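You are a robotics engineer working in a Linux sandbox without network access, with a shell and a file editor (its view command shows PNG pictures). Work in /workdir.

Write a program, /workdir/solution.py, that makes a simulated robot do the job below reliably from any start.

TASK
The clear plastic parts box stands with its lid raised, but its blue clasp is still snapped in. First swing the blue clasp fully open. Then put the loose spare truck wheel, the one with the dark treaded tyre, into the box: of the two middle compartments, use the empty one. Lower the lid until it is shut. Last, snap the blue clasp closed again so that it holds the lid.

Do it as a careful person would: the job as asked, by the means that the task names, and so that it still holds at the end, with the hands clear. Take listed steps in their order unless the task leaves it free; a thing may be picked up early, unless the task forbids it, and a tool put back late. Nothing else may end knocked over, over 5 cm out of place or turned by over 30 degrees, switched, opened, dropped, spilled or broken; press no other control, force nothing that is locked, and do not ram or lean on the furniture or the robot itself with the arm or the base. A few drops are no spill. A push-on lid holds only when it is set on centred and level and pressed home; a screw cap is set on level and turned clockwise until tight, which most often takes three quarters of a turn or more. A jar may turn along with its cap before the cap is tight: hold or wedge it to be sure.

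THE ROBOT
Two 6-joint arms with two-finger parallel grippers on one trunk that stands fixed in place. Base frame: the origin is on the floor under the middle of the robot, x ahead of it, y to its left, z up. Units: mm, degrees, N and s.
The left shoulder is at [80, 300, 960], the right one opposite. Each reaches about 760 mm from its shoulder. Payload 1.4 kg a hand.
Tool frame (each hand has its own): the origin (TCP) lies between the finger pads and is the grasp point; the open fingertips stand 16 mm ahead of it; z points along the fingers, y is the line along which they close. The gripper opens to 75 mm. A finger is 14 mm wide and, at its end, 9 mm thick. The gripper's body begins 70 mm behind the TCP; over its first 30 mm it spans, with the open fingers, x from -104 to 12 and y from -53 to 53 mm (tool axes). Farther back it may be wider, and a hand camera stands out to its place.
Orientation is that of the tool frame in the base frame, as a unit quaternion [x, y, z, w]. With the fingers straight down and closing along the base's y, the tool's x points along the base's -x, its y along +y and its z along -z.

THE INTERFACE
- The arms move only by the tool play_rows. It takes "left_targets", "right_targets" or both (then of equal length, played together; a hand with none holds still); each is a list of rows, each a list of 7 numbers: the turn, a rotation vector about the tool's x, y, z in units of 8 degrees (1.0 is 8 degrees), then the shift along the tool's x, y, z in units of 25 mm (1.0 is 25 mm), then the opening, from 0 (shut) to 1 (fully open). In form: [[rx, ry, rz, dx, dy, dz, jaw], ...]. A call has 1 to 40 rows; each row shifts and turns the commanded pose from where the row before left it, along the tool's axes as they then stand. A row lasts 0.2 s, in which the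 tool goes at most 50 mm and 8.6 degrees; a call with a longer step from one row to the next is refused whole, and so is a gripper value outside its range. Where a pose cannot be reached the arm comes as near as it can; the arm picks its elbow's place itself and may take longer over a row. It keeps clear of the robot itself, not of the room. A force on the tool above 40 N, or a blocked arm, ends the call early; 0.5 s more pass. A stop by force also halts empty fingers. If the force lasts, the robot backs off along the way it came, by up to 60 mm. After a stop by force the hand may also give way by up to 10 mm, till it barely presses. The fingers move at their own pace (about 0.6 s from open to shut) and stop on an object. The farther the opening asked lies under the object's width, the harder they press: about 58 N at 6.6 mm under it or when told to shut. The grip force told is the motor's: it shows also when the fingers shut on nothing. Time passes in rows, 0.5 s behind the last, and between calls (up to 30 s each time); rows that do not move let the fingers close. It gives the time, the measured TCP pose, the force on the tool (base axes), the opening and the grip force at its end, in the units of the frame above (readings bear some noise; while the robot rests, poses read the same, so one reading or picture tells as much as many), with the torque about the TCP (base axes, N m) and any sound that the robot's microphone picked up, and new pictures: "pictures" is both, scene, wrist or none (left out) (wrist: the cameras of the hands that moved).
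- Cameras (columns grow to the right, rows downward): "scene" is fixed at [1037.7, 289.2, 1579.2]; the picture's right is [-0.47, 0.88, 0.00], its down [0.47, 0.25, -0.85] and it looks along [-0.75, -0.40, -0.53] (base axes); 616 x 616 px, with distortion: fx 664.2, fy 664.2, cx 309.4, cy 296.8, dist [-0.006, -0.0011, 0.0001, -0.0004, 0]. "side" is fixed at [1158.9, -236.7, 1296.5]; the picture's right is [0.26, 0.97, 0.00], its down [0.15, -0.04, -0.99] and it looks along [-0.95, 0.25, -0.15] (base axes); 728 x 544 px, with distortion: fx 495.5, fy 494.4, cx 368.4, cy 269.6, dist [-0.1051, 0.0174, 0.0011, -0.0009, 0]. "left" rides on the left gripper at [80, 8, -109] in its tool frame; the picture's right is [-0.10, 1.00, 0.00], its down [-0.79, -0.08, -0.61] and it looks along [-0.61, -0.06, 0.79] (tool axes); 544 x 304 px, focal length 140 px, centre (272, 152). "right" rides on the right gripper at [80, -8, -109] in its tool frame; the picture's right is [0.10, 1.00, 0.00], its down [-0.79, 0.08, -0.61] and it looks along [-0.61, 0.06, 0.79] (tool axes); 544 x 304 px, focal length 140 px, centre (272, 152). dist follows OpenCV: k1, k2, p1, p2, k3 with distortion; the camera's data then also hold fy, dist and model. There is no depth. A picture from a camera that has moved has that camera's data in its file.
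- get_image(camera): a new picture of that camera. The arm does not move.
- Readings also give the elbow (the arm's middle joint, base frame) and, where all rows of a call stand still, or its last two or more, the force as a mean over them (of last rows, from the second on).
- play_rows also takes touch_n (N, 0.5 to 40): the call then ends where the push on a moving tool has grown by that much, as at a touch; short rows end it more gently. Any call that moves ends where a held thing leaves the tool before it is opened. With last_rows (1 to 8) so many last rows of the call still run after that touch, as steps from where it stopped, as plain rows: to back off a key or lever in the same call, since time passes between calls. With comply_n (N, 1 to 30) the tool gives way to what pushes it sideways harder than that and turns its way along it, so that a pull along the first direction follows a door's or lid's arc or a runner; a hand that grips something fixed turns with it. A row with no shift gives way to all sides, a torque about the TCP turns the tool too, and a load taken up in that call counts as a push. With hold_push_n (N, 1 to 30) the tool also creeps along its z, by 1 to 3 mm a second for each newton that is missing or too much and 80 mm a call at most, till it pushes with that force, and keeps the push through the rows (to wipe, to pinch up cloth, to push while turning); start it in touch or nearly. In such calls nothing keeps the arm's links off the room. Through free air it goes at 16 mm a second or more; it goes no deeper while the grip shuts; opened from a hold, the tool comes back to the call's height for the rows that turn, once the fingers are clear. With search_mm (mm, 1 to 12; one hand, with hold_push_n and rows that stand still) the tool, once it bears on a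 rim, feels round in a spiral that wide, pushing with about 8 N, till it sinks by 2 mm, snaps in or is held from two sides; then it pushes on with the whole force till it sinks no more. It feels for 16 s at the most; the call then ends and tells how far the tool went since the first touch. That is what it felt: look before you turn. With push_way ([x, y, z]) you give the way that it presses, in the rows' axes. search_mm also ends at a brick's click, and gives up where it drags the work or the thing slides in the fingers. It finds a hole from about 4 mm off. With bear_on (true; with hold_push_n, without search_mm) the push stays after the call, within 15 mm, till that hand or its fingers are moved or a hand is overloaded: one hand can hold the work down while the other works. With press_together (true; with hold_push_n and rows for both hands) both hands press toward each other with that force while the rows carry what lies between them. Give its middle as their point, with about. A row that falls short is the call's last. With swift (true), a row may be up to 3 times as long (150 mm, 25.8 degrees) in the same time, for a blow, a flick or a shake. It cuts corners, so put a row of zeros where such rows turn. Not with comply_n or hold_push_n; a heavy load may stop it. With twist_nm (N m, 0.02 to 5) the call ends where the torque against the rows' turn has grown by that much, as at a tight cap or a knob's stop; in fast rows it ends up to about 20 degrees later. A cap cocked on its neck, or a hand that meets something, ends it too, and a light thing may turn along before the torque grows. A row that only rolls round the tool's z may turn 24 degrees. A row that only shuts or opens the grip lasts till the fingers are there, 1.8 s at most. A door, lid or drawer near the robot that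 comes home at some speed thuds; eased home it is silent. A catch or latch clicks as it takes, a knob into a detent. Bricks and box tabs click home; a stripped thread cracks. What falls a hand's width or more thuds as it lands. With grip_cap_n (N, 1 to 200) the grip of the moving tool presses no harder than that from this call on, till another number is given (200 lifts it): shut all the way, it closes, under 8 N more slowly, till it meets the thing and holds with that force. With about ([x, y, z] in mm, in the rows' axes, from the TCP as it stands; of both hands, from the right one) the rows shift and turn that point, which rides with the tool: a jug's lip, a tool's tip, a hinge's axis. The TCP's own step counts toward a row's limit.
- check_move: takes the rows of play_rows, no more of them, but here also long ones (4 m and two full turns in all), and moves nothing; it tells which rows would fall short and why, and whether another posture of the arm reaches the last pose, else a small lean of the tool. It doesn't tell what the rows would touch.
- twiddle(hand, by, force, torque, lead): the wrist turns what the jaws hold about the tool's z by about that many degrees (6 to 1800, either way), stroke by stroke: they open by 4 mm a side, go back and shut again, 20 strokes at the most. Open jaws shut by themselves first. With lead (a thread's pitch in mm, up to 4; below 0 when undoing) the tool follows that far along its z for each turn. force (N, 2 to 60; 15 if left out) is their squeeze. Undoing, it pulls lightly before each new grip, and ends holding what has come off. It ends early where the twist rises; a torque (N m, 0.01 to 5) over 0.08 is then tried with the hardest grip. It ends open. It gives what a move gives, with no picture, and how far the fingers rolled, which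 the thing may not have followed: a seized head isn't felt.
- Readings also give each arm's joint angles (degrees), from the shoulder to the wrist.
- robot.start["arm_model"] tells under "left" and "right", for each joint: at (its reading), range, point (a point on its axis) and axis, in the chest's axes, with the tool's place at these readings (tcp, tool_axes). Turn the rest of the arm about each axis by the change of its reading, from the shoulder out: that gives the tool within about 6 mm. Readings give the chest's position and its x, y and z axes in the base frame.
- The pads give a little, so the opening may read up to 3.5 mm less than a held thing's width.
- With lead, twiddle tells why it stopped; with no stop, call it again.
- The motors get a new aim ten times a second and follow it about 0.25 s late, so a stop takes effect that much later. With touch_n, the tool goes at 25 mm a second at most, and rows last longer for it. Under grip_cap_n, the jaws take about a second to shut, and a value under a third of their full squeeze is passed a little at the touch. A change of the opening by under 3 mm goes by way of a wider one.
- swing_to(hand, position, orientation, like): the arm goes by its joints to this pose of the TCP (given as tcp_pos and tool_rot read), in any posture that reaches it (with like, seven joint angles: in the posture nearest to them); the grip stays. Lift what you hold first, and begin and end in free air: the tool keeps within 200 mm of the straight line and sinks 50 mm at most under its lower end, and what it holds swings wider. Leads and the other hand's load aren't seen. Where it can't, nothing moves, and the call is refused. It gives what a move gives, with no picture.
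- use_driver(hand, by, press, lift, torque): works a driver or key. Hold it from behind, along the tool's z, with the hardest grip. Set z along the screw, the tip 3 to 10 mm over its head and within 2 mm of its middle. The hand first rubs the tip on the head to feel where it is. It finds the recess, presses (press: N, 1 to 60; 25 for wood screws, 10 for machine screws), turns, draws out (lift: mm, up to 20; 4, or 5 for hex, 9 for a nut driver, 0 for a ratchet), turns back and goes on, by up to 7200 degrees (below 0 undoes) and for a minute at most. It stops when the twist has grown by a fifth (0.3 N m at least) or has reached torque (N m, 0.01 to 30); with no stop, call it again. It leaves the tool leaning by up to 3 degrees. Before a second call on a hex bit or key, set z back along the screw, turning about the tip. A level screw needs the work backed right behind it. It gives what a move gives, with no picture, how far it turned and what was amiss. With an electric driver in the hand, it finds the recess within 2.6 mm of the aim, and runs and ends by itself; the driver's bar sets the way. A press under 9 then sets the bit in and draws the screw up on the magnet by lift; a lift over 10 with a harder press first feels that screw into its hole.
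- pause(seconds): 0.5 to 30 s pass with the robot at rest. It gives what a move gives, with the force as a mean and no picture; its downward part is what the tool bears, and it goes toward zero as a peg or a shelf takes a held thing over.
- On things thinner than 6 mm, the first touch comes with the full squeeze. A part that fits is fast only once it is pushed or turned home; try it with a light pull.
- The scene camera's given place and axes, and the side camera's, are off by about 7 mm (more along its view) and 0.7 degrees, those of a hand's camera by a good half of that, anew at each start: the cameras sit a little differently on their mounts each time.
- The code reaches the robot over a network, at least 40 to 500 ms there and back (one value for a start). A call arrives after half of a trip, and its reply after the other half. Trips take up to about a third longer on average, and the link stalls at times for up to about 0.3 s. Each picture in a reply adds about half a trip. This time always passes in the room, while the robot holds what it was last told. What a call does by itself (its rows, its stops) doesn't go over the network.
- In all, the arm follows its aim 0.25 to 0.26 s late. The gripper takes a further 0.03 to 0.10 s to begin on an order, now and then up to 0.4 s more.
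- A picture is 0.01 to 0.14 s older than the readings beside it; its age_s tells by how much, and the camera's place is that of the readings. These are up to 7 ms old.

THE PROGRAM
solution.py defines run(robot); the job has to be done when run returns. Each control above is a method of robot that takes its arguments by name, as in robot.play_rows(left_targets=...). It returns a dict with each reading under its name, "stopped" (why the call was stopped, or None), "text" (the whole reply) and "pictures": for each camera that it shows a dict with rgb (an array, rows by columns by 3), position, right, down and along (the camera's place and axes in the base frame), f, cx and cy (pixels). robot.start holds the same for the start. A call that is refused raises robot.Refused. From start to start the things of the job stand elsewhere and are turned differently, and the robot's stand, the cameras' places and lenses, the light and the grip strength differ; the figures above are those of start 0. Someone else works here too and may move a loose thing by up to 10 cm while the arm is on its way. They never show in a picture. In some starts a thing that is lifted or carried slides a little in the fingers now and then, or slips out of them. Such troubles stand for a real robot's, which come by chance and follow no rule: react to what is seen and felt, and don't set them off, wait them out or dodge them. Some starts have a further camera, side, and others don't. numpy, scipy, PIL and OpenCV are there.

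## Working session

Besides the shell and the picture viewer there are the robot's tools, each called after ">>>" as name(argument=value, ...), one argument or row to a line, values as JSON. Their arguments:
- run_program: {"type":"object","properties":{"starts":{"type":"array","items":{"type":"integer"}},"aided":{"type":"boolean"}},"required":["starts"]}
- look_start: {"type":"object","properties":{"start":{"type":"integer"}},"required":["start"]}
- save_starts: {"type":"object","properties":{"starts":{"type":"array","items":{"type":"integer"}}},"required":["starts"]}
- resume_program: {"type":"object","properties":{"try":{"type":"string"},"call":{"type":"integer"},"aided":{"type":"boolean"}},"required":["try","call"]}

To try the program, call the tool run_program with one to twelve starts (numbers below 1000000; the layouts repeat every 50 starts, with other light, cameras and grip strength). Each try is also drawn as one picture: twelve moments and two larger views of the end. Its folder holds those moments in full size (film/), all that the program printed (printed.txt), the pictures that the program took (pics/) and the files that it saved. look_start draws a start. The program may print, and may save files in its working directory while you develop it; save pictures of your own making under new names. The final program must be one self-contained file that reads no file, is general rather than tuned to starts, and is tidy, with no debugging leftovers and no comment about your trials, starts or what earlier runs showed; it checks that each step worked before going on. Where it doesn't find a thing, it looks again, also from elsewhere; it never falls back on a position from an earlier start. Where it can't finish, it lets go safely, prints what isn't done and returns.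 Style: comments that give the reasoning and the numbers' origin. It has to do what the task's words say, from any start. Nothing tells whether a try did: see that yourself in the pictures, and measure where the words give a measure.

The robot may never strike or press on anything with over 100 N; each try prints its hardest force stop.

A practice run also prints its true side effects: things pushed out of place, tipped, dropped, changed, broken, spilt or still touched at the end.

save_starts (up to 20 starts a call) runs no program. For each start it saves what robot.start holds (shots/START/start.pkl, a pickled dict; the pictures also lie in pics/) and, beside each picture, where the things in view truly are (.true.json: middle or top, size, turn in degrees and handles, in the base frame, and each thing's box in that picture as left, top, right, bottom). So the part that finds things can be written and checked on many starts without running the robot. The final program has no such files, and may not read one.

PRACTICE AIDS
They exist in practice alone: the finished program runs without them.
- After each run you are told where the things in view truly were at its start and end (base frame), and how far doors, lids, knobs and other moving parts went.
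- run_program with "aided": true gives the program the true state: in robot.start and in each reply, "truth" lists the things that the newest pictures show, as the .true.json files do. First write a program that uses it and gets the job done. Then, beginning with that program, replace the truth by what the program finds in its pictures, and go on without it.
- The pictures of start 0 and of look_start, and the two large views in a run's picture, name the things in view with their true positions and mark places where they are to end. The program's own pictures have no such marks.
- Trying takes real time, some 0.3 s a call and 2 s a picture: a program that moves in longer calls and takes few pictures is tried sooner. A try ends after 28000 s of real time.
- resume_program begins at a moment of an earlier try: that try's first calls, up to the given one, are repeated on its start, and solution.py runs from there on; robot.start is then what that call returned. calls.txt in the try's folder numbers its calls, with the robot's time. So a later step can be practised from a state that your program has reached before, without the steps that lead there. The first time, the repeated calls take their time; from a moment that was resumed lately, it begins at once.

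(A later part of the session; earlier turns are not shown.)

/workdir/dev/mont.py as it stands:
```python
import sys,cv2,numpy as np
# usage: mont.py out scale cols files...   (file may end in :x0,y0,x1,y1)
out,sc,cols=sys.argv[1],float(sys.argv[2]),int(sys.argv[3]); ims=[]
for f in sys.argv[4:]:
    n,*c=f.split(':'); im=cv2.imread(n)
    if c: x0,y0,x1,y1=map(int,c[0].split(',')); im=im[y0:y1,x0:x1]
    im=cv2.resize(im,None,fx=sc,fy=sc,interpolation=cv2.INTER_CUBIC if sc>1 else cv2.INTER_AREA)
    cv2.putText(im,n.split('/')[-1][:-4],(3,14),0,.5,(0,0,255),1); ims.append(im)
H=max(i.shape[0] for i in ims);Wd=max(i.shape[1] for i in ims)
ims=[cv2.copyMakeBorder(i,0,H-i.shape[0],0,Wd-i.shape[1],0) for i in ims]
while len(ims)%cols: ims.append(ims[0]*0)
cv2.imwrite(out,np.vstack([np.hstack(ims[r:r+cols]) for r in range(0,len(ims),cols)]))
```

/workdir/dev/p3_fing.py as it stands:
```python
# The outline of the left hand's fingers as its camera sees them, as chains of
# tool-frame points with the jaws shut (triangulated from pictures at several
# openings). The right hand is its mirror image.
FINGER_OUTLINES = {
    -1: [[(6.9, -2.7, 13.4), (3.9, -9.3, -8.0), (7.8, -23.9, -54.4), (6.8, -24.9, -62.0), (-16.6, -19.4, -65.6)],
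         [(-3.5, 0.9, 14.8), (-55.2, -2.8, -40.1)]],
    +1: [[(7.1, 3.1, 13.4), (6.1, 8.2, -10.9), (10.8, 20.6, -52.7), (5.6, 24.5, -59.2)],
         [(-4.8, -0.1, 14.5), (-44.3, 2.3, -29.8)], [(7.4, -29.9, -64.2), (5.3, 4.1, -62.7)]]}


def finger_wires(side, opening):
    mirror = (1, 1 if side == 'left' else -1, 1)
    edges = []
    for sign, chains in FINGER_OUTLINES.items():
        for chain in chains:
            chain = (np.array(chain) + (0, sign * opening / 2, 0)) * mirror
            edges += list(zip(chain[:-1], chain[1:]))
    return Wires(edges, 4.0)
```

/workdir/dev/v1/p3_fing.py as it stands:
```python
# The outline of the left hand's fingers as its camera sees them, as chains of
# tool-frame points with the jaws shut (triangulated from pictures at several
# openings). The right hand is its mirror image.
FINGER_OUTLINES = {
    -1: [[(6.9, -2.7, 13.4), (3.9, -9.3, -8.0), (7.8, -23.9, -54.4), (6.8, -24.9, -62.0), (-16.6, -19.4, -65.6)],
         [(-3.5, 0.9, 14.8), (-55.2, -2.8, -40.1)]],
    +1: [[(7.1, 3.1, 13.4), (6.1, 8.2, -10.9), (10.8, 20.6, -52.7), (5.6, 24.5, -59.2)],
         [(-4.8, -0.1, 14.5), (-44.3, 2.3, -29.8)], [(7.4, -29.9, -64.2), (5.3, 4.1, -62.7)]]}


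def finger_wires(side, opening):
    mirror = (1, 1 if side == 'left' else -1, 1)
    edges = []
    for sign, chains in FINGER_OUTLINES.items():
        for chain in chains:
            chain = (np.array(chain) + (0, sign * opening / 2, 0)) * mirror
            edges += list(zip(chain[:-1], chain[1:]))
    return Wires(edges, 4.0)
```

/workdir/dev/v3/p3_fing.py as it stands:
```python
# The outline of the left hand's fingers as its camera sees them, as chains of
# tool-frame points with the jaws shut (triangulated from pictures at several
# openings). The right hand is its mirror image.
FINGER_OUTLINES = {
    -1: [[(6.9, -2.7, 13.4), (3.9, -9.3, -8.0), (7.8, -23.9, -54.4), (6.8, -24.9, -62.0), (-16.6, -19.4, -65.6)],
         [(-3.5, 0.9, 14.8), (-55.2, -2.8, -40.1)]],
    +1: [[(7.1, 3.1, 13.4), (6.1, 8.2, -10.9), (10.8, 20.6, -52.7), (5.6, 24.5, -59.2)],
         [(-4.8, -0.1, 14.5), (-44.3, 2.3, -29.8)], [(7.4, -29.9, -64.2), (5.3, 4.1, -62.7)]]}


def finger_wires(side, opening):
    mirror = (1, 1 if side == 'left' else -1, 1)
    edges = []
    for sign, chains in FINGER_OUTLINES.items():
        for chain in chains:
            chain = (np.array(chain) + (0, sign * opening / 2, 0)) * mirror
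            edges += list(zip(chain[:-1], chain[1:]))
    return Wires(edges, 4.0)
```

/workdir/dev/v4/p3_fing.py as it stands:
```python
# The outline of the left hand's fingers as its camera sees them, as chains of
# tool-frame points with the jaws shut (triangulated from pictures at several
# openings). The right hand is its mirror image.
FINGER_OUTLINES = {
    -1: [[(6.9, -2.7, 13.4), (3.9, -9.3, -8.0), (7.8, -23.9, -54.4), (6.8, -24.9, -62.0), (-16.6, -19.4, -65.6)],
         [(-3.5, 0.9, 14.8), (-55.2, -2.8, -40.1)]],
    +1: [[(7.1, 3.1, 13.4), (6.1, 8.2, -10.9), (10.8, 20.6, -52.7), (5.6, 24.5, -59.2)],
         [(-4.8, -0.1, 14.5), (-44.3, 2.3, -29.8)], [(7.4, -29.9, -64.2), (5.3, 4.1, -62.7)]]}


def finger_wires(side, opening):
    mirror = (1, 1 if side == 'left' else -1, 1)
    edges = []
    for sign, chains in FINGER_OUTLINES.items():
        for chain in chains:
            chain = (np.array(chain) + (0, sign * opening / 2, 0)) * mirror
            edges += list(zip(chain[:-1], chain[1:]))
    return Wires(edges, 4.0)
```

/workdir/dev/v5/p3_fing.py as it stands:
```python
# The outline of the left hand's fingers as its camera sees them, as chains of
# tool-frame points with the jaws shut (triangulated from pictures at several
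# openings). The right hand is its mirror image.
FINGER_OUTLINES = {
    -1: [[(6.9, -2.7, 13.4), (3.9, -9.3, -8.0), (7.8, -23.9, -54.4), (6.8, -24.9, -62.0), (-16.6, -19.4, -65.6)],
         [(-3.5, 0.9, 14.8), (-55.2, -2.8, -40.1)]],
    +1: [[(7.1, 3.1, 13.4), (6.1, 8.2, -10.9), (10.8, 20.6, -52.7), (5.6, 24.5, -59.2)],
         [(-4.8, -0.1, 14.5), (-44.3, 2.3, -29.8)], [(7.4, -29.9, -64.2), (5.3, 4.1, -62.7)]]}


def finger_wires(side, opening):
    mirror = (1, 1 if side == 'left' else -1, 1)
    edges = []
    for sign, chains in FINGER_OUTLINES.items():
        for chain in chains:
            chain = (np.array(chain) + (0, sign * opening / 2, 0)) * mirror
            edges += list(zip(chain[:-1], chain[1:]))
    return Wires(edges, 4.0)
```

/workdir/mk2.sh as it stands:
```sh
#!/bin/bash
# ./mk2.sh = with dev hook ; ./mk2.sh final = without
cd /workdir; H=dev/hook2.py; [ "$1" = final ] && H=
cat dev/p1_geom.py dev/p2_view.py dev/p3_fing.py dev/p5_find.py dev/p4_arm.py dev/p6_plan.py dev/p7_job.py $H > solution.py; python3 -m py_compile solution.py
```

View /workdir/runs/034_start740/film.png

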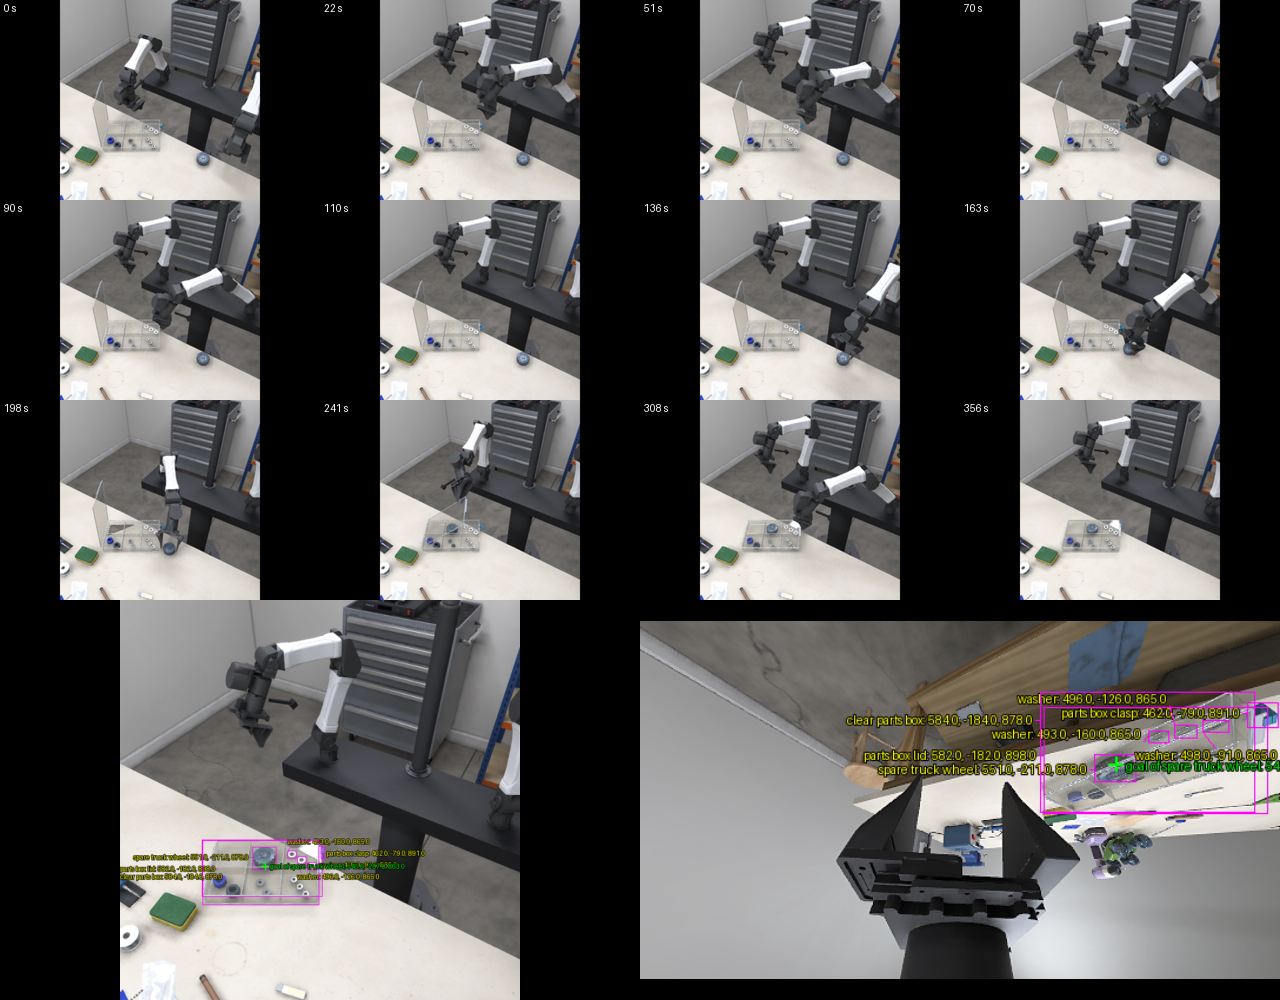

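>>> run_program(
  starts=[81351,92402,73455,64509,155513,246617,337719,428825,819933,910047],
)

```text
start 81351: the program ran to its end; ended at 336 s after 174 calls; force stops 0; side effects: none; picture: runs/035_start81351/film.png
truly, at the start (base frame, mm): parts box clasp middle [457.0, 8.0, 891.0], turned to 0.0 degrees (shut 0.0, open 70.0); spare truck wheel middle [629.0, 162.0, 874.0], turned -28.0 degrees; middle right compartment top [542.0, -119.0, 863.0], turned -148.0 degrees; parts box lid middle [650.0, -207.0, 1042.0], turned to 85.0 degrees (shut 0.0, open 105.0); washer middle [489.0, -73.0, 865.0], turned -147.0 degrees; clear parts box middle [580.0, -95.0, 878.0], turned -148.0 degrees; washer middle [491.0, -38.0, 865.0], turned -147.0 degrees; blue spare wheel hub middle [666.0, -177.0, 873.0], turned -127.0 degrees; ball bearing middle [612.0, -87.0, 867.0], turned -147.0 degrees; washer middle [494.0, -4.0, 865.0], turned -147.0 degrees; nut middle [579.0, 34.0, 868.0], turned -147.0 degrees; grey spare wheel hub middle [671.0, -127.0, 873.0], turned -147.0 degrees; nut middle [558.0, -17.0, 868.0], turned -97.0 degrees; ball bearing middle [626.0, -54.0, 867.0], turned -147.0 degrees; nut middle [568.0, 9.0, 868.0], turned -122.0 degrees; sponge middle [795.0, -300.0, 876.0]
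truly, at the end (base frame, mm): parts box clasp middle [462.0, 7.0, 891.0], turned to 0.0 degrees (shut 0.0, open 70.0); spare truck wheel middle [545.0, -116.0, 878.0], turned 0.0 degrees; middle right compartment top [546.0, -121.0, 863.0], turned -149.0 degrees; parts box lid middle [583.0, -96.0, 898.0], turned to -0.0 degrees (shut 0.0, open 105.0); washer middle [493.0, -75.0, 865.0], turned -147.0 degrees
truly, parts that move: parts box clasp turns from 0 (shut) to 70 (open) degrees: 0 at the start, 0 to 70 on the way, 0 at the end; parts box lid turns from 0 (shut) to 105 (open) degrees: 85 at the start, -0 to 85 on the way, -0 at the end
Done.

start 92402: the program ran to its end; ended at 325 s after 159 calls; force stops 0; side effects: none; picture: runs/035_start92402/film.png
truly, at the start (base frame, mm): parts box clasp middle [457.0, 70.0, 891.0], turned to 0.0 degrees (shut 0.0, open 70.0); spare truck wheel middle [626.0, 257.0, 874.0], turned -167.0 degrees; middle right compartment top [542.0, -57.0, 863.0], turned -148.0 degrees; parts box lid middle [650.0, -145.0, 1042.0], turned to 85.0 degrees (shut 0.0, open 105.0); washer middle [494.0, 58.0, 865.0], turned -147.0 degrees; nut middle [579.0, 96.0, 868.0], turned -147.0 degrees; nut middle [568.0, 71.0, 868.0], turned -122.0 degrees; washer middle [491.0, 24.0, 865.0], turned -147.0 degrees; nut middle [558.0, 45.0, 868.0], turned -97.0 degrees; washer middle [489.0, -11.0, 865.0], turned -147.0 degrees; clear parts box middle [580.0, -33.0, 878.0], turned -148.0 degrees; blue spare wheel hub middle [666.0, -115.0, 873.0], turned -127.0 degrees; ball bearing middle [612.0, -25.0, 867.0], turned -147.0 degrees; grey spare wheel hub middle [671.0, -65.0, 873.0], turned -147.0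 degrees; ball bearing middle [626.0, 8.0, 867.0], turned -147.0 degrees; sponge middle [795.0, -300.0, 876.0]
truly, at the end (base frame, mm): parts box clasp middle [459.0, 70.0, 891.0], turned to 0.0 degrees (shut 0.0, open 70.0); spare truck wheel middle [546.0, -58.0, 878.0], turned 177.0 degrees; middle right compartment top [543.0, -57.0, 863.0], turned -148.0 degrees; parts box lid middle [580.0, -32.0, 898.0], turned to -0.0 degrees (shut 0.0, open 105.0)
truly, parts that move: parts box clasp turns from 0 (shut) to 70 (open) degrees: 0 at the start, 0 to 70 on the way, 0 at the end; parts box lid turns from 0 (shut) to 105 (open) degrees: 85 at the start, -0 to 85 on the way, -0 at the end
Done.

start 73455: the program ran to its end; ended at 301 s after 136 calls; force stops 0; side effects: none; picture: runs/035_start73455/film.png
truly, at the start (base frame, mm): parts box clasp middle [459.0, 153.0, 891.0], turned to 0.0 degrees (shut 0.0, open 70.0); spare truck wheel middle [552.0, 386.0, 874.0], turned -23.0 degrees; middle right compartment top [544.0, 26.0, 863.0], turned -148.0 degrees; parts box lid middle [652.0, -62.0, 1042.0], turned to 85.0 degrees (shut 0.0, open 105.0); washer middle [496.0, 141.0, 865.0], turned -147.0 degrees; washer middle [493.0, 107.0, 865.0], turned -147.0 degrees; nut middle [581.0, 179.0, 868.0], turned -147.0 degrees; nut middle [570.0, 154.0, 868.0], turned -122.0 degrees; nut middle [560.0, 128.0, 868.0], turned -97.0 degrees; washer middle [491.0, 72.0, 865.0], turned -147.0 degrees; clear parts box middle [582.0, 50.0, 878.0], turned -148.0 degrees; ball bearing middle [628.0, 91.0, 867.0], turned -147.0 degrees; ball bearing middle [614.0, 58.0, 867.0], turned -147.0 degrees; sponge middle [745.0, -250.0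, 876.0]; blue spare wheel hub middle [668.0, -32.0, 873.0], turned -127.0 degrees; grey spare wheel hub middle [673.0, 18.0, 873.0], turned -147.0 degrees
truly, at the end (base frame, mm): parts box clasp middle [463.0, 154.0, 891.0], turned to 0.0 degrees (shut 0.0, open 70.0); spare truck wheel middle [554.0, 26.0, 878.0], turned -34.0 degrees; middle right compartment top [547.0, 26.0, 863.0], turned -149.0 degrees; parts box lid middle [584.0, 51.0, 898.0], turned to -0.0 degrees (shut 0.0, open 105.0); washer middle [499.0, 141.0, 865.0], turned -147.0 degrees; washer middle [497.0, 107.0, 865.0], turned -147.0 degrees; nut middle [584.0, 179.0, 868.0], turned -147.0 degrees; nut middle [574.0, 153.0, 868.0], turned -122.0 degrees; nut middle [563.0, 128.0, 868.0], turned -97.0 degrees; washer middle [494.0, 73.0, 865.0], turned -147.0 degrees
truly, parts that move: parts box clasp turns from 0 (shut) to 70 (open) degrees: 0 at the start, 0 to 70 on the way, 0 at the end; parts box lid turns from 0 (shut) to 105 (open) degrees: 85 at the start, -0 to 85 on the way, -0 at the end
Done.

start 64509: the program ran to its end; ended at 472 s after 194 calls; force stops 0; side effects: none; picture: runs/035_start64509/film.png
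truly, at the start (base frame, mm): parts box clasp middle [457.0, -47.0, 891.0], turned to 0.0 degrees (shut 0.0, open 70.0); spare truck wheel middle [671.0, 103.0, 874.0], turned -44.0 degrees; middle right compartment top [542.0, -174.0, 863.0], turned -148.0 degrees; parts box lid middle [650.0, -262.0, 1042.0], turned to 85.0 degrees (shut 0.0, open 105.0); washer middle [489.0, -128.0, 865.0], turned -147.0 degrees; washer middle [491.0, -93.0, 865.0], turned -147.0 degrees; clear parts box middle [580.0, -150.0, 878.0], turned -148.0 degrees; washer middle [494.0, -59.0, 865.0], turned -147.0 degrees; ball bearing middle [612.0, -142.0, 867.0], turned -147.0 degrees; nut middle [558.0, -72.0, 868.0], turned -97.0 degrees; blue spare wheel hub middle [666.0, -232.0, 873.0], turned -127.0 degrees; ball bearing middle [626.0, -109.0, 867.0], turned -147.0 degrees; grey spare wheel hub middle [671.0, -182.0, 873.0], turned -147.0 degrees; nut middle [568.0, -46.0, 868.0], turned -122.0 degrees; nut middle [579.0, -21.0, 868.0], turned -147.0 degrees; sponge middle [795.0, -350.0, 876.0]
truly, at the end (base frame, mm): parts box clasp middle [458.0, -53.0, 891.0], turned to 0.0 degrees (shut 0.0, open 70.0); spare truck wheel middle [550.0, -180.0, 878.0], turned -76.0 degrees; middle right compartment top [545.0, -179.0, 863.0], turned -147.0 degrees; parts box lid middle [581.0, -153.0, 898.0], turned to -0.0 degrees (shut 0.0, open 105.0); washer middle [491.0, -132.0, 865.0], turned -146.0 degrees; washer middle [493.0, -98.0, 865.0], turned -146.0 degrees; clear parts box middle [582.0, -155.0, 878.0], turned -147.0 degrees
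truly, parts that move: parts box clasp turns from 0 (shut) to 70 (open) degrees: 0 at the start, 0 to 70 on the way, 0 at the end; parts box lid turns from 0 (shut) to 105 (open) degrees: 85 at the start, -0 to 85 on the way, -0 at the end
Trying to put the wheel into its compartment: the wheel is not where it was.
Done.

start 155513: the program ran to its end; ended at 278 s after 139 calls; force stops 0; side effects: none; picture: runs/035_start155513/film.png
truly, at the start (base frame, mm): parts box clasp middle [407.0, 173.0, 891.0], turned to 0.0 degrees (shut 0.0, open 70.0); spare truck wheel middle [638.0, 414.0, 874.0], turned 161.0 degrees; middle right compartment top [492.0, 46.0, 863.0], turned -148.0 degrees; parts box lid middle [600.0, -42.0, 1042.0], turned to 85.0 degrees (shut 0.0, open 105.0); washer middle [444.0, 161.0, 865.0], turned -147.0 degrees; nut middle [529.0, 199.0, 868.0], turned -147.0 degrees; nut middle [518.0, 174.0, 868.0], turned -122.0 degrees; washer middle [441.0, 127.0, 865.0], turned -147.0 degrees; nut middle [508.0, 148.0, 868.0], turned -97.0 degrees; washer middle [439.0, 92.0, 865.0], turned -147.0 degrees; ball bearing middle [576.0, 111.0, 867.0], turned -147.0 degrees; clear parts box middle [530.0, 70.0, 878.0], turned -148.0 degrees; ball bearing middle [562.0, 78.0, 867.0], turned -147.0 degrees; grey spare wheel hub middle [621.0, 38.0, 873.0], turned -147.0 degrees; sponge middle [745.0, -300.0, 876.0]; white USB test lamp middle [747.0, 301.0, 864.0], turned 105.0 degrees
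truly, at the end (base frame, mm): parts box clasp middle [419.0, 172.0, 891.0], turned to 0.0 degrees (shut 0.0, open 70.0); spare truck wheel middle [513.0, 46.0, 878.0], turned 148.0 degrees; middle right compartment top [500.0, 43.0, 863.0], turned -150.0 degrees; parts box lid middle [538.0, 68.0, 898.0], turned to -0.0 degrees (shut 0.0, open 105.0); washer middle [453.0, 159.0, 865.0], turned -148.0 degrees; nut middle [539.0, 195.0, 868.0], turned -148.0 degrees; washer middle [450.0, 124.0, 865.0], turned -148.0 degrees; nut middle [528.0, 170.0, 868.0], turned -123.0 degrees; nut middle [517.0, 145.0, 868.0], turned -98.0 degrees; washer middle [448.0, 90.0, 865.0], turned -148.0 degrees
truly, parts that move: parts box clasp turns from 0 (shut) to 70 (open) degrees: 0 at the start, 0 to 70 on the way, 0 at the end; parts box lid turns from 0 (shut) to 105 (open) degrees: 85 at the start, -0 to 85 on the way, -0 at the end; right catch of the spare battery slides from 0 (shut) to 3 (open) mm: -0 at the start, -0 to -0 on the way, -0 at the end
Done.

start 246617: the program ran to its end; ended at 348 s after 167 calls; force stops 0; side effects: none; picture: runs/035_start246617/film.png
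truly, at the start (base frame, mm): parts box clasp middle [457.0, 51.0, 891.0], turned to 0.0 degrees (shut 0.0, open 70.0); spare truck wheel middle [692.0, 197.0, 874.0], turned 78.0 degrees; middle right compartment top [542.0, -76.0, 863.0], turned -148.0 degrees; parts box lid middle [650.0, -164.0, 1042.0], turned to 85.0 degrees (shut 0.0, open 105.0); washer middle [494.0, 39.0, 865.0], turned -147.0 degrees; nut middle [579.0, 77.0, 868.0], turned -147.0 degrees; washer middle [489.0, -30.0, 865.0], turned -147.0 degrees; nut middle [568.0, 52.0, 868.0], turned -122.0 degrees; washer middle [491.0, 5.0, 865.0], turned -147.0 degrees; clear parts box middle [580.0, -52.0, 878.0], turned -148.0 degrees; nut middle [558.0, 26.0, 868.0], turned -97.0 degrees; blue spare wheel hub middle [666.0, -134.0, 873.0], turned -127.0 degrees; ball bearing middle [612.0, -44.0, 867.0], turned -147.0 degrees; grey spare wheel hub middle [671.0, -84.0, 873.0], turned -147.0 degrees; ball bearing middle [626.0, -11.0, 867.0], turned -147.0 degrees; failed grey print with shifted layers middle [756.0, 431.0, 867.0], turned 164.0 degrees
truly, at the end (base frame, mm): parts box clasp middle [459.0, 50.0, 891.0], turned to 0.0 degrees (shut 0.0, open 70.0); spare truck wheel middle [550.0, -80.0, 878.0], turned 75.0 degrees; middle right compartment top [545.0, -76.0, 863.0], turned -148.0 degrees; parts box lid middle [582.0, -51.0, 898.0], turned to -0.0 degrees (shut 0.0, open 105.0)
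truly, parts that move: parts box clasp turns from 0 (shut) to 70 (open) degrees: 0 at the start, 0 to 70 on the way, 0 at the end; parts box lid turns from 0 (shut) to 105 (open) degrees: 85 at the start, -0 to 85 on the way, -0 at the end
Trying to put the wheel into its compartment: the wheel is not where it was.
Done.

start 337719: the program ran to its end; ended at 299 s after 149 calls; force stops 0; side effects: none; picture: runs/035_start337719/film.png
truly, at the start (base frame, mm): parts box clasp middle [457.0, 114.0, 891.0], turned to 0.0 degrees (shut 0.0, open 70.0); spare truck wheel middle [652.0, 320.0, 874.0], turned -147.0 degrees; middle right compartment top [542.0, -13.0, 863.0], turned -148.0 degrees; parts box lid middle [650.0, -101.0, 1042.0], turned to 85.0 degrees (shut 0.0, open 105.0); washer middle [494.0, 102.0, 865.0], turned -147.0 degrees; nut middle [579.0, 140.0, 868.0], turned -147.0 degrees; washer middle [491.0, 68.0, 865.0], turned -147.0 degrees; nut middle [568.0, 115.0, 868.0], turned -122.0 degrees; nut middle [558.0, 89.0, 868.0], turned -97.0 degrees; washer middle [489.0, 33.0, 865.0], turned -147.0 degrees; ball bearing middle [626.0, 52.0, 867.0], turned -147.0 degrees; clear parts box middle [580.0, 11.0, 878.0], turned -148.0 degrees; blue spare wheel hub middle [666.0, -71.0, 873.0], turned -127.0 degrees; ball bearing middle [612.0, 19.0, 867.0], turned -147.0 degrees; grey spare wheel hub middle [671.0, -21.0, 873.0], turned -147.0 degrees; sponge middle [795.0, -350.0, 876.0]
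truly, at the end (base frame, mm): parts box clasp middle [458.0, 112.0, 891.0], turned to 0.0 degrees (shut 0.0, open 70.0); spare truck wheel middle [551.0, -16.0, 878.0], turned -152.0 degrees; middle right compartment top [543.0, -15.0, 863.0], turned -148.0 degrees; parts box lid middle [580.0, 11.0, 898.0], turned to -0.0 degrees (shut 0.0, open 105.0); washer middle [495.0, 101.0, 865.0], turned -146.0 degrees; nut middle [579.0, 138.0, 868.0], turned -146.0 degrees
truly, parts that move: parts box clasp turns from 0 (shut) to 70 (open) degrees: 0 at the start, 0 to 70 on the way, 0 at the end; parts box lid turns from 0 (shut) to 105 (open) degrees: 85 at the start, -0 to 85 on the way, -0 at the end
Done.

start 428825: the program ran to its end; ended at 375 s after 176 calls; force stops 0; side effects: none; picture: runs/035_start428825/film.png
truly, at the start (base frame, mm): parts box clasp middle [407.0, -70.0, 891.0], turned to 0.0 degrees (shut 0.0, open 70.0); spare truck wheel middle [567.0, 162.0, 874.0], turned 122.0 degrees; middle right compartment top [492.0, -197.0, 863.0], turned -148.0 degrees; parts box lid middle [600.0, -285.0, 1042.0], turned to 85.0 degrees (shut 0.0, open 105.0); washer middle [439.0, -151.0, 865.0], turned -147.0 degrees; washer middle [441.0, -116.0, 865.0], turned -147.0 degrees; washer middle [444.0, -82.0, 865.0], turned -147.0 degrees; clear parts box middle [530.0, -173.0, 878.0], turned -148.0 degrees; nut middle [508.0, -95.0, 868.0], turned -97.0 degrees; ball bearing middle [562.0, -165.0, 867.0], turned -147.0 degrees; nut middle [518.0, -69.0, 868.0], turned -122.0 degrees; blue spare wheel hub middle [616.0, -255.0, 873.0], turned -127.0 degrees; ball bearing middle [576.0, -132.0, 867.0], turned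 -147.0 degrees; grey spare wheel hub middle [621.0, -205.0, 873.0], turned -147.0 degrees; nut middle [529.0, -44.0, 868.0], turned -147.0 degrees; failed grey print with shifted layers middle [706.0, 581.0, 867.0], turned 164.0 degrees
truly, at the end (base frame, mm): parts box clasp middle [408.0, -75.0, 891.0], turned to 0.0 degrees (shut 0.0, open 70.0); spare truck wheel middle [504.0, -201.0, 878.0], turned 67.0 degrees; middle right compartment top [494.0, -201.0, 863.0], turned -148.0 degrees; parts box lid middle [531.0, -176.0, 898.0], turned to -0.0 degrees (shut 0.0, open 105.0); washer middle [441.0, -155.0, 865.0], turned -146.0 degrees; washer middle [443.0, -120.0, 865.0], turned -146.0 degrees; clear parts box middle [532.0, -177.0, 878.0], turned -148.0 degrees; washer middle [444.0, -86.0, 865.0], turned -146.0 degrees; blue spare wheel hub middle [619.0, -258.0, 873.0], turned -126.0 degrees; ball bearing middle [563.0, -169.0, 867.0], turned -146.0 degrees; nut middle [509.0, -99.0, 868.0], turned -96.0 degrees
truly, parts that move: parts box clasp turns from 0 (shut) to 70 (open) degrees: 0 at the start, 0 to 70 on the way, 0 at the end; parts box lid turns from 0 (shut) to 105 (open) degrees: 85 at the start, -0 to 85 on the way, -0 at the end
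Done.

start 819933: the program ran to its end; ended at 281 s after 147 calls; force stops 0; side effects: none; picture: runs/035_start819933/film.png
truly, at the start (base frame, mm): parts box clasp middle [457.0, 56.0, 891.0], turned to 0.0 degrees (shut 0.0, open 70.0); spare truck wheel middle [602.0, 282.0, 874.0], turned 161.0 degrees; middle right compartment top [542.0, -71.0, 863.0], turned -148.0 degrees; parts box lid middle [650.0, -159.0, 1042.0], turned to 85.0 degrees (shut 0.0, open 105.0); washer middle [494.0, 44.0, 865.0], turned -147.0 degrees; nut middle [579.0, 82.0, 868.0], turned -147.0 degrees; washer middle [489.0, -25.0, 865.0], turned -147.0 degrees; nut middle [568.0, 57.0, 868.0], turned -122.0 degrees; washer middle [491.0, 10.0, 865.0], turned -147.0 degrees; clear parts box middle [580.0, -47.0, 878.0], turned -148.0 degrees; nut middle [558.0, 31.0, 868.0], turned -97.0 degrees; blue spare wheel hub middle [666.0, -129.0, 873.0], turned -127.0 degrees; ball bearing middle [612.0, -39.0, 867.0], turned -147.0 degrees; grey spare wheel hub middle [671.0, -79.0, 873.0], turned -147.0 degrees; ball bearing middle [626.0, -6.0, 867.0], turned -147.0 degrees; sponge middle [795.0, -250.0, 876.0]
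truly, at the end (base frame, mm): parts box clasp middle [461.0, 58.0, 891.0], turned to 0.0 degrees (shut 0.0, open 70.0); spare truck wheel middle [550.0, -71.0, 878.0], turned 141.0 degrees; middle right compartment top [545.0, -69.0, 863.0], turned -149.0 degrees; parts box lid middle [582.0, -44.0, 898.0], turned to -0.0 degrees (shut 0.0, open 105.0)
truly, parts that move: parts box clasp turns from 0 (shut) to 70 (open) degrees: 0 at the start, 0 to 70 on the way, 0 at the end; parts box lid turns from 0 (shut) to 105 (open) degrees: 85 at the start, -0 to 85 on the way, -0 at the end
Done.

start 910047: the program ran to its end; ended at 308 s after 155 calls; force stops 0; side effects: none; picture: runs/035_start910047/film.png
truly, at the start (base frame, mm): parts box clasp middle [439.0, 103.0, 891.0], turned to 0.0 degrees (shut 0.0, open 70.0); spare truck wheel middle [580.0, 270.0, 874.0], turned 17.0 degrees; middle right compartment top [524.0, -24.0, 863.0], turned -148.0 degrees; parts box lid middle [632.0, -112.0, 1042.0], turned to 85.0 degrees (shut 0.0, open 105.0); washer middle [476.0, 91.0, 865.0], turned -147.0 degrees; nut middle [561.0, 129.0, 868.0], turned -147.0 degrees; nut middle [550.0, 104.0, 868.0], turned -122.0 degrees; washer middle [473.0, 57.0, 865.0], turned -147.0 degrees; nut middle [540.0, 78.0, 868.0], turned -97.0 degrees; washer middle [471.0, 22.0, 865.0], turned -147.0 degrees; blue spare wheel hub middle [648.0, -82.0, 873.0], turned -127.0 degrees; ball bearing middle [608.0, 41.0, 867.0], turned -147.0 degrees; clear parts box middle [562.0, 0.0, 878.0], turned -148.0 degrees; sponge middle [745.0, -300.0, 876.0]; ball bearing middle [594.0, 8.0, 867.0], turned -147.0 degrees; grey spare wheel hub middle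 [653.0, -32.0, 873.0], turned -147.0 degrees
truly, at the end (base frame, mm): parts box clasp middle [442.0, 102.0, 891.0], turned to 0.0 degrees (shut 0.0, open 70.0); spare truck wheel middle [533.0, -26.0, 878.0], turned 18.0 degrees; middle right compartment top [527.0, -25.0, 863.0], turned -148.0 degrees; parts box lid middle [564.0, 0.0, 898.0], turned to -0.0 degrees (shut 0.0, open 105.0); washer middle [479.0, 90.0, 865.0], turned -147.0 degrees; nut middle [564.0, 127.0, 868.0], turned -147.0 degrees
truly, parts that move: parts box clasp turns from 0 (shut) to 70 (open) degrees: 0 at the start, 0 to 70 on the way, 0 at the end; parts box lid turns from 0 (shut) to 105 (open) degrees: 85 at the start, -0 to 85 on the way, -0 at the end
Done.
```

```bash
cd /workdir; for s in 64509 246617; do echo == $s; ls runs/035_start$s/pics/*.png | xargs -n1 basename | tr '\n' ' '; echo; done; head -5 runs/035_start64509/calls.txt | cut -c1-200; grep -n get_image runs/035_start246617/calls.txt | cut -c1-60 | tr '\n' ';'
```

```text
== 64509
000_left.png 000_right.png 000_scene.png 000_side.png 007_scene.png 008_side.png 011_left.png 013_left.png 030_left.png 045_left.png 059_left.png 062_scene.png 063_side.png 066_left.png 069_left.png 071_left.png 076_scene.png 077_side.png 078_scene.png 079_side.png 080_scene.png 081_side.png 084_left.png 086_left.png 088_left.png 092_left.png 094_left.png 104_left.png 117_left.png 121_right.png 123_right.png 126_right.png 136_right.png 149_right.png 151_right.png 153_right.png 159_right.png 161_right.png 164_right.png 178_right.png 183_left.png 186_left.png 201_left.png 203_left.png 225_left.png 
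== 246617
000_left.png 000_right.png 000_scene.png 000_side.png 006_scene.png 007_side.png 010_left.png 024_left.png 038_left.png 054_left.png 057_scene.png 058_side.png 061_left.png 064_left.png 066_left.png 069_left.png 072_left.png 074_left.png 085_left.png 091_left.png 104_left.png 108_scene.png 109_side.png 110_scene.png 111_side.png 112_scene.png 113_side.png 115_right.png 118_right.png 120_right.png 123_right.png 125_right.png 133_right.png 135_right.png 138_right.png 153_right.png 157_left.png 160_left.png 162_left.png 173_left.png 175_left.png 195_left.png 
1 3.6 s play_rows
2 6.5 s play_rows
3 9.0 s play_rows
4 12.0 s play_rows
5 12.3 s get_image
5:5 11.0 s get_image;6:6 11.2 s get_image;8:8 20.8 s get_image;19:19 42.4 s get_image;30:30 64.0 s get_image;43:43 83.4 s get_image;45:45 91.6 s get_image;46:46 91.8 s get_image;48:48 108.5 s get_image;50:50 125.0 s get_image;52:52 127.6 s get_image;54:54 133.3 s get_image;56:56 146.6 s get_image;58:58 149.2 s get_image;67:67 164.2 s get_image;73:73 170.7 s get_image;84:84 183.9 s get_image;87:87 195.0 s get_image;88:88 195.2 s get_image;89:89 199.0 s get_image;90:90 199.2 s get_image;91:91 200.1 s get_image;92:92 200.3 s get_image;94:94 208.4 s get_image;96:96 212.0 s get_image;98:98 217.4 s get_image;100:100 227.0 s get_image;102:102 231.3 s get_image;109:109 243.0 s get_image;111:111 248.1 s get_image;114:114 253.2 s get_image;127:127 270.8 s get_image;131:131 284.3 s get_image;133:133 288.2 s get_image;135:135 294.2 s get_image;145:145 311.0 s get_image;147:147 317.0 s get_image;165:165 339.3 s get_image;
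```

```bash
cd /workdir; a=runs/035_start64509/pics; b=runs/035_start246617/pics; python3 dev/mont.py /tmp/m.png 1 3 $a/066_left.png $a/069_left.png $a/071_left.png $a/088_left.png $a/092_left.png $a/094_left.png $b/064_left.png $b/066_left.png $b/069_left.png $b/085_left.png $b/091_left.png $b/104_left.png
```

```text
(no output)
```

View /tmp/m.png

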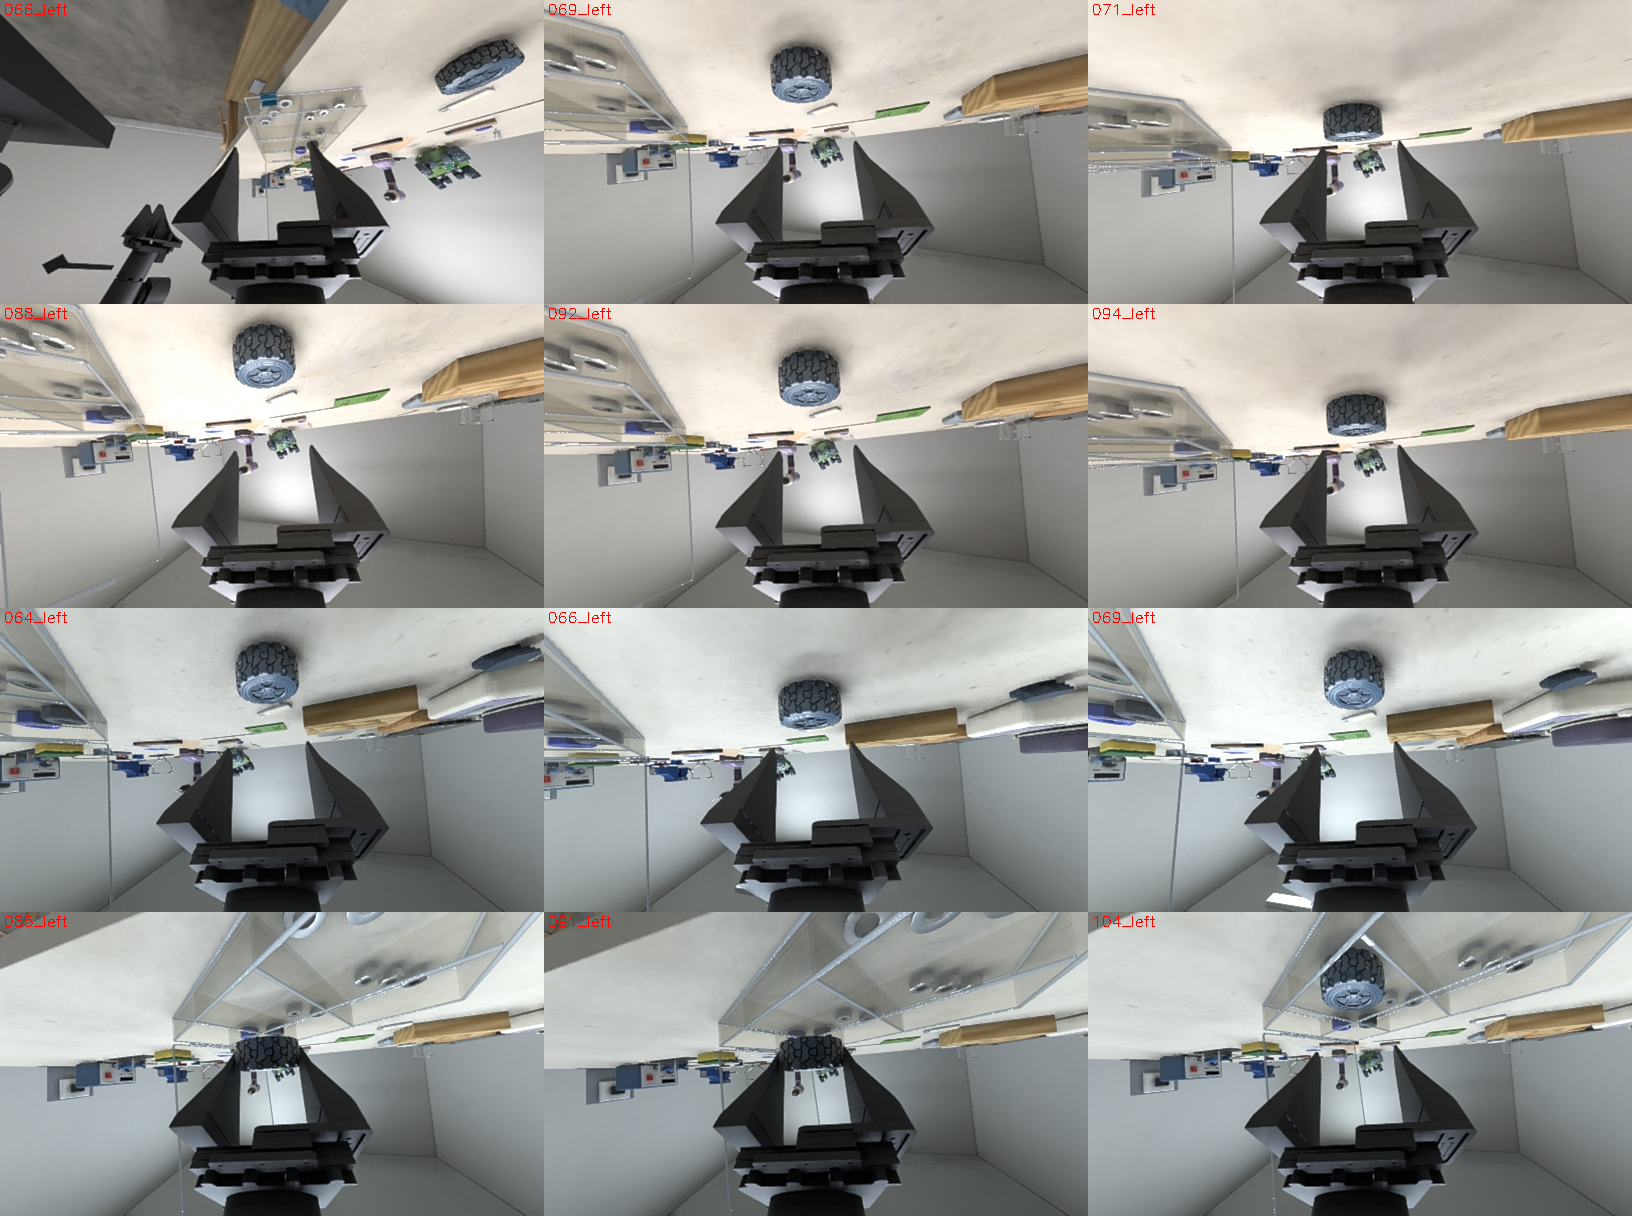

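```bash
cd /workdir; ./mk2.sh; echo built
```

```text
built
```

>>> run_program(
  starts=[64509,246617],
  aided=true,
)

```text
start 64509: the program ran to its end; ended at 449 s after 137 calls; force stops 0; side effects: none; picture: runs/036_start64509/film.png
truly, at the start (base frame, mm): parts box clasp middle [457.0, -47.0, 891.0], turned to 0.0 degrees (shut 0.0, open 70.0); spare truck wheel middle [671.0, 103.0, 874.0], turned -44.0 degrees; middle right compartment top [542.0, -174.0, 863.0], turned -148.0 degrees; parts box lid middle [650.0, -262.0, 1042.0], turned to 85.0 degrees (shut 0.0, open 105.0); washer middle [489.0, -128.0, 865.0], turned -147.0 degrees; washer middle [491.0, -93.0, 865.0], turned -147.0 degrees; clear parts box middle [580.0, -150.0, 878.0], turned -148.0 degrees; washer middle [494.0, -59.0, 865.0], turned -147.0 degrees; ball bearing middle [612.0, -142.0, 867.0], turned -147.0 degrees; nut middle [558.0, -72.0, 868.0], turned -97.0 degrees; blue spare wheel hub middle [666.0, -232.0, 873.0], turned -127.0 degrees; ball bearing middle [626.0, -109.0, 867.0], turned -147.0 degrees; grey spare wheel hub middle [671.0, -182.0, 873.0], turned -147.0 degrees; nut middle [568.0, -46.0, 868.0], turned -122.0 degrees; nut middle [579.0, -21.0, 868.0], turned -147.0 degrees; sponge middle [795.0, -350.0, 876.0]
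truly, at the end (base frame, mm): parts box clasp middle [455.0, -44.0, 879.0], turned to 70.0 degrees (shut 0.0, open 70.0); spare truck wheel middle [671.0, 103.0, 874.0], turned -44.0 degrees; middle right compartment top [543.0, -175.0, 863.0], turned -148.0 degrees; parts box lid middle [651.0, -262.0, 1042.0], turned to 84.8 degrees (shut 0.0, open 105.0); washer middle [490.0, -129.0, 865.0], turned -146.0 degrees; washer middle [492.0, -94.0, 865.0], turned -146.0 degrees; clear parts box middle [581.0, -151.0, 878.0], turned -148.0 degrees
truly, parts that move: parts box clasp turns from 0 (shut) to 70 (open) degrees: 0 at the start, 0 to 70 on the way, 70 at the end; parts box lid turns from 0 (shut) to 105 (open) degrees: 85 at the start, 84.8 to 85 on the way, 84.8 at the end
Trying to put the wheel into its compartment: the wheel is not where it was.
Trying to put the wheel into its compartment: the wheel is not where it was.
Trying to put the wheel into its compartment: the wheel is not where it was.
Trying to put the wheel into its compartment: the wheel is not where it was.
Trying to put the wheel into its compartment: the wheel is not where it was.
Not done: put the wheel into its compartment; shut the lid; snap the clasp closed.

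start 246617: the program ran to its end; ended at 302 s after 156 calls; force stops 0; side effects: none; picture: runs/036_start246617/film.png
truly, at the start (base frame, mm): parts box clasp middle [457.0, 51.0, 891.0], turned to 0.0 degrees (shut 0.0, open 70.0); spare truck wheel middle [692.0, 197.0, 874.0], turned 78.0 degrees; middle right compartment top [542.0, -76.0, 863.0], turned -148.0 degrees; parts box lid middle [650.0, -164.0, 1042.0], turned to 85.0 degrees (shut 0.0, open 105.0); washer middle [494.0, 39.0, 865.0], turned -147.0 degrees; nut middle [579.0, 77.0, 868.0], turned -147.0 degrees; washer middle [489.0, -30.0, 865.0], turned -147.0 degrees; nut middle [568.0, 52.0, 868.0], turned -122.0 degrees; washer middle [491.0, 5.0, 865.0], turned -147.0 degrees; clear parts box middle [580.0, -52.0, 878.0], turned -148.0 degrees; nut middle [558.0, 26.0, 868.0], turned -97.0 degrees; blue spare wheel hub middle [666.0, -134.0, 873.0], turned -127.0 degrees; ball bearing middle [612.0, -44.0, 867.0], turned -147.0 degrees; grey spare wheel hub middle [671.0, -84.0, 873.0], turned -147.0 degrees; ball bearing middle [626.0, -11.0, 867.0], turned -147.0 degrees; failed grey print with shifted layers middle [756.0, 431.0, 867.0], turned 164.0 degrees
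truly, at the end (base frame, mm): parts box clasp middle [464.0, 48.0, 891.0], turned to 0.0 degrees (shut 0.0, open 70.0); spare truck wheel middle [545.0, -79.0, 878.0], turned 76.0 degrees; middle right compartment top [549.0, -79.0, 863.0], turned -148.0 degrees; parts box lid middle [585.0, -54.0, 898.0], turned to -0.0 degrees (shut 0.0, open 105.0)
truly, parts that move: parts box clasp turns from 0 (shut) to 70 (open) degrees: 0 at the start, 0 to 70 on the way, 0 at the end; parts box lid turns from 0 (shut) to 105 (open) degrees: 85 at the start, -0 to 85 on the way, -0 at the end
Done.
```

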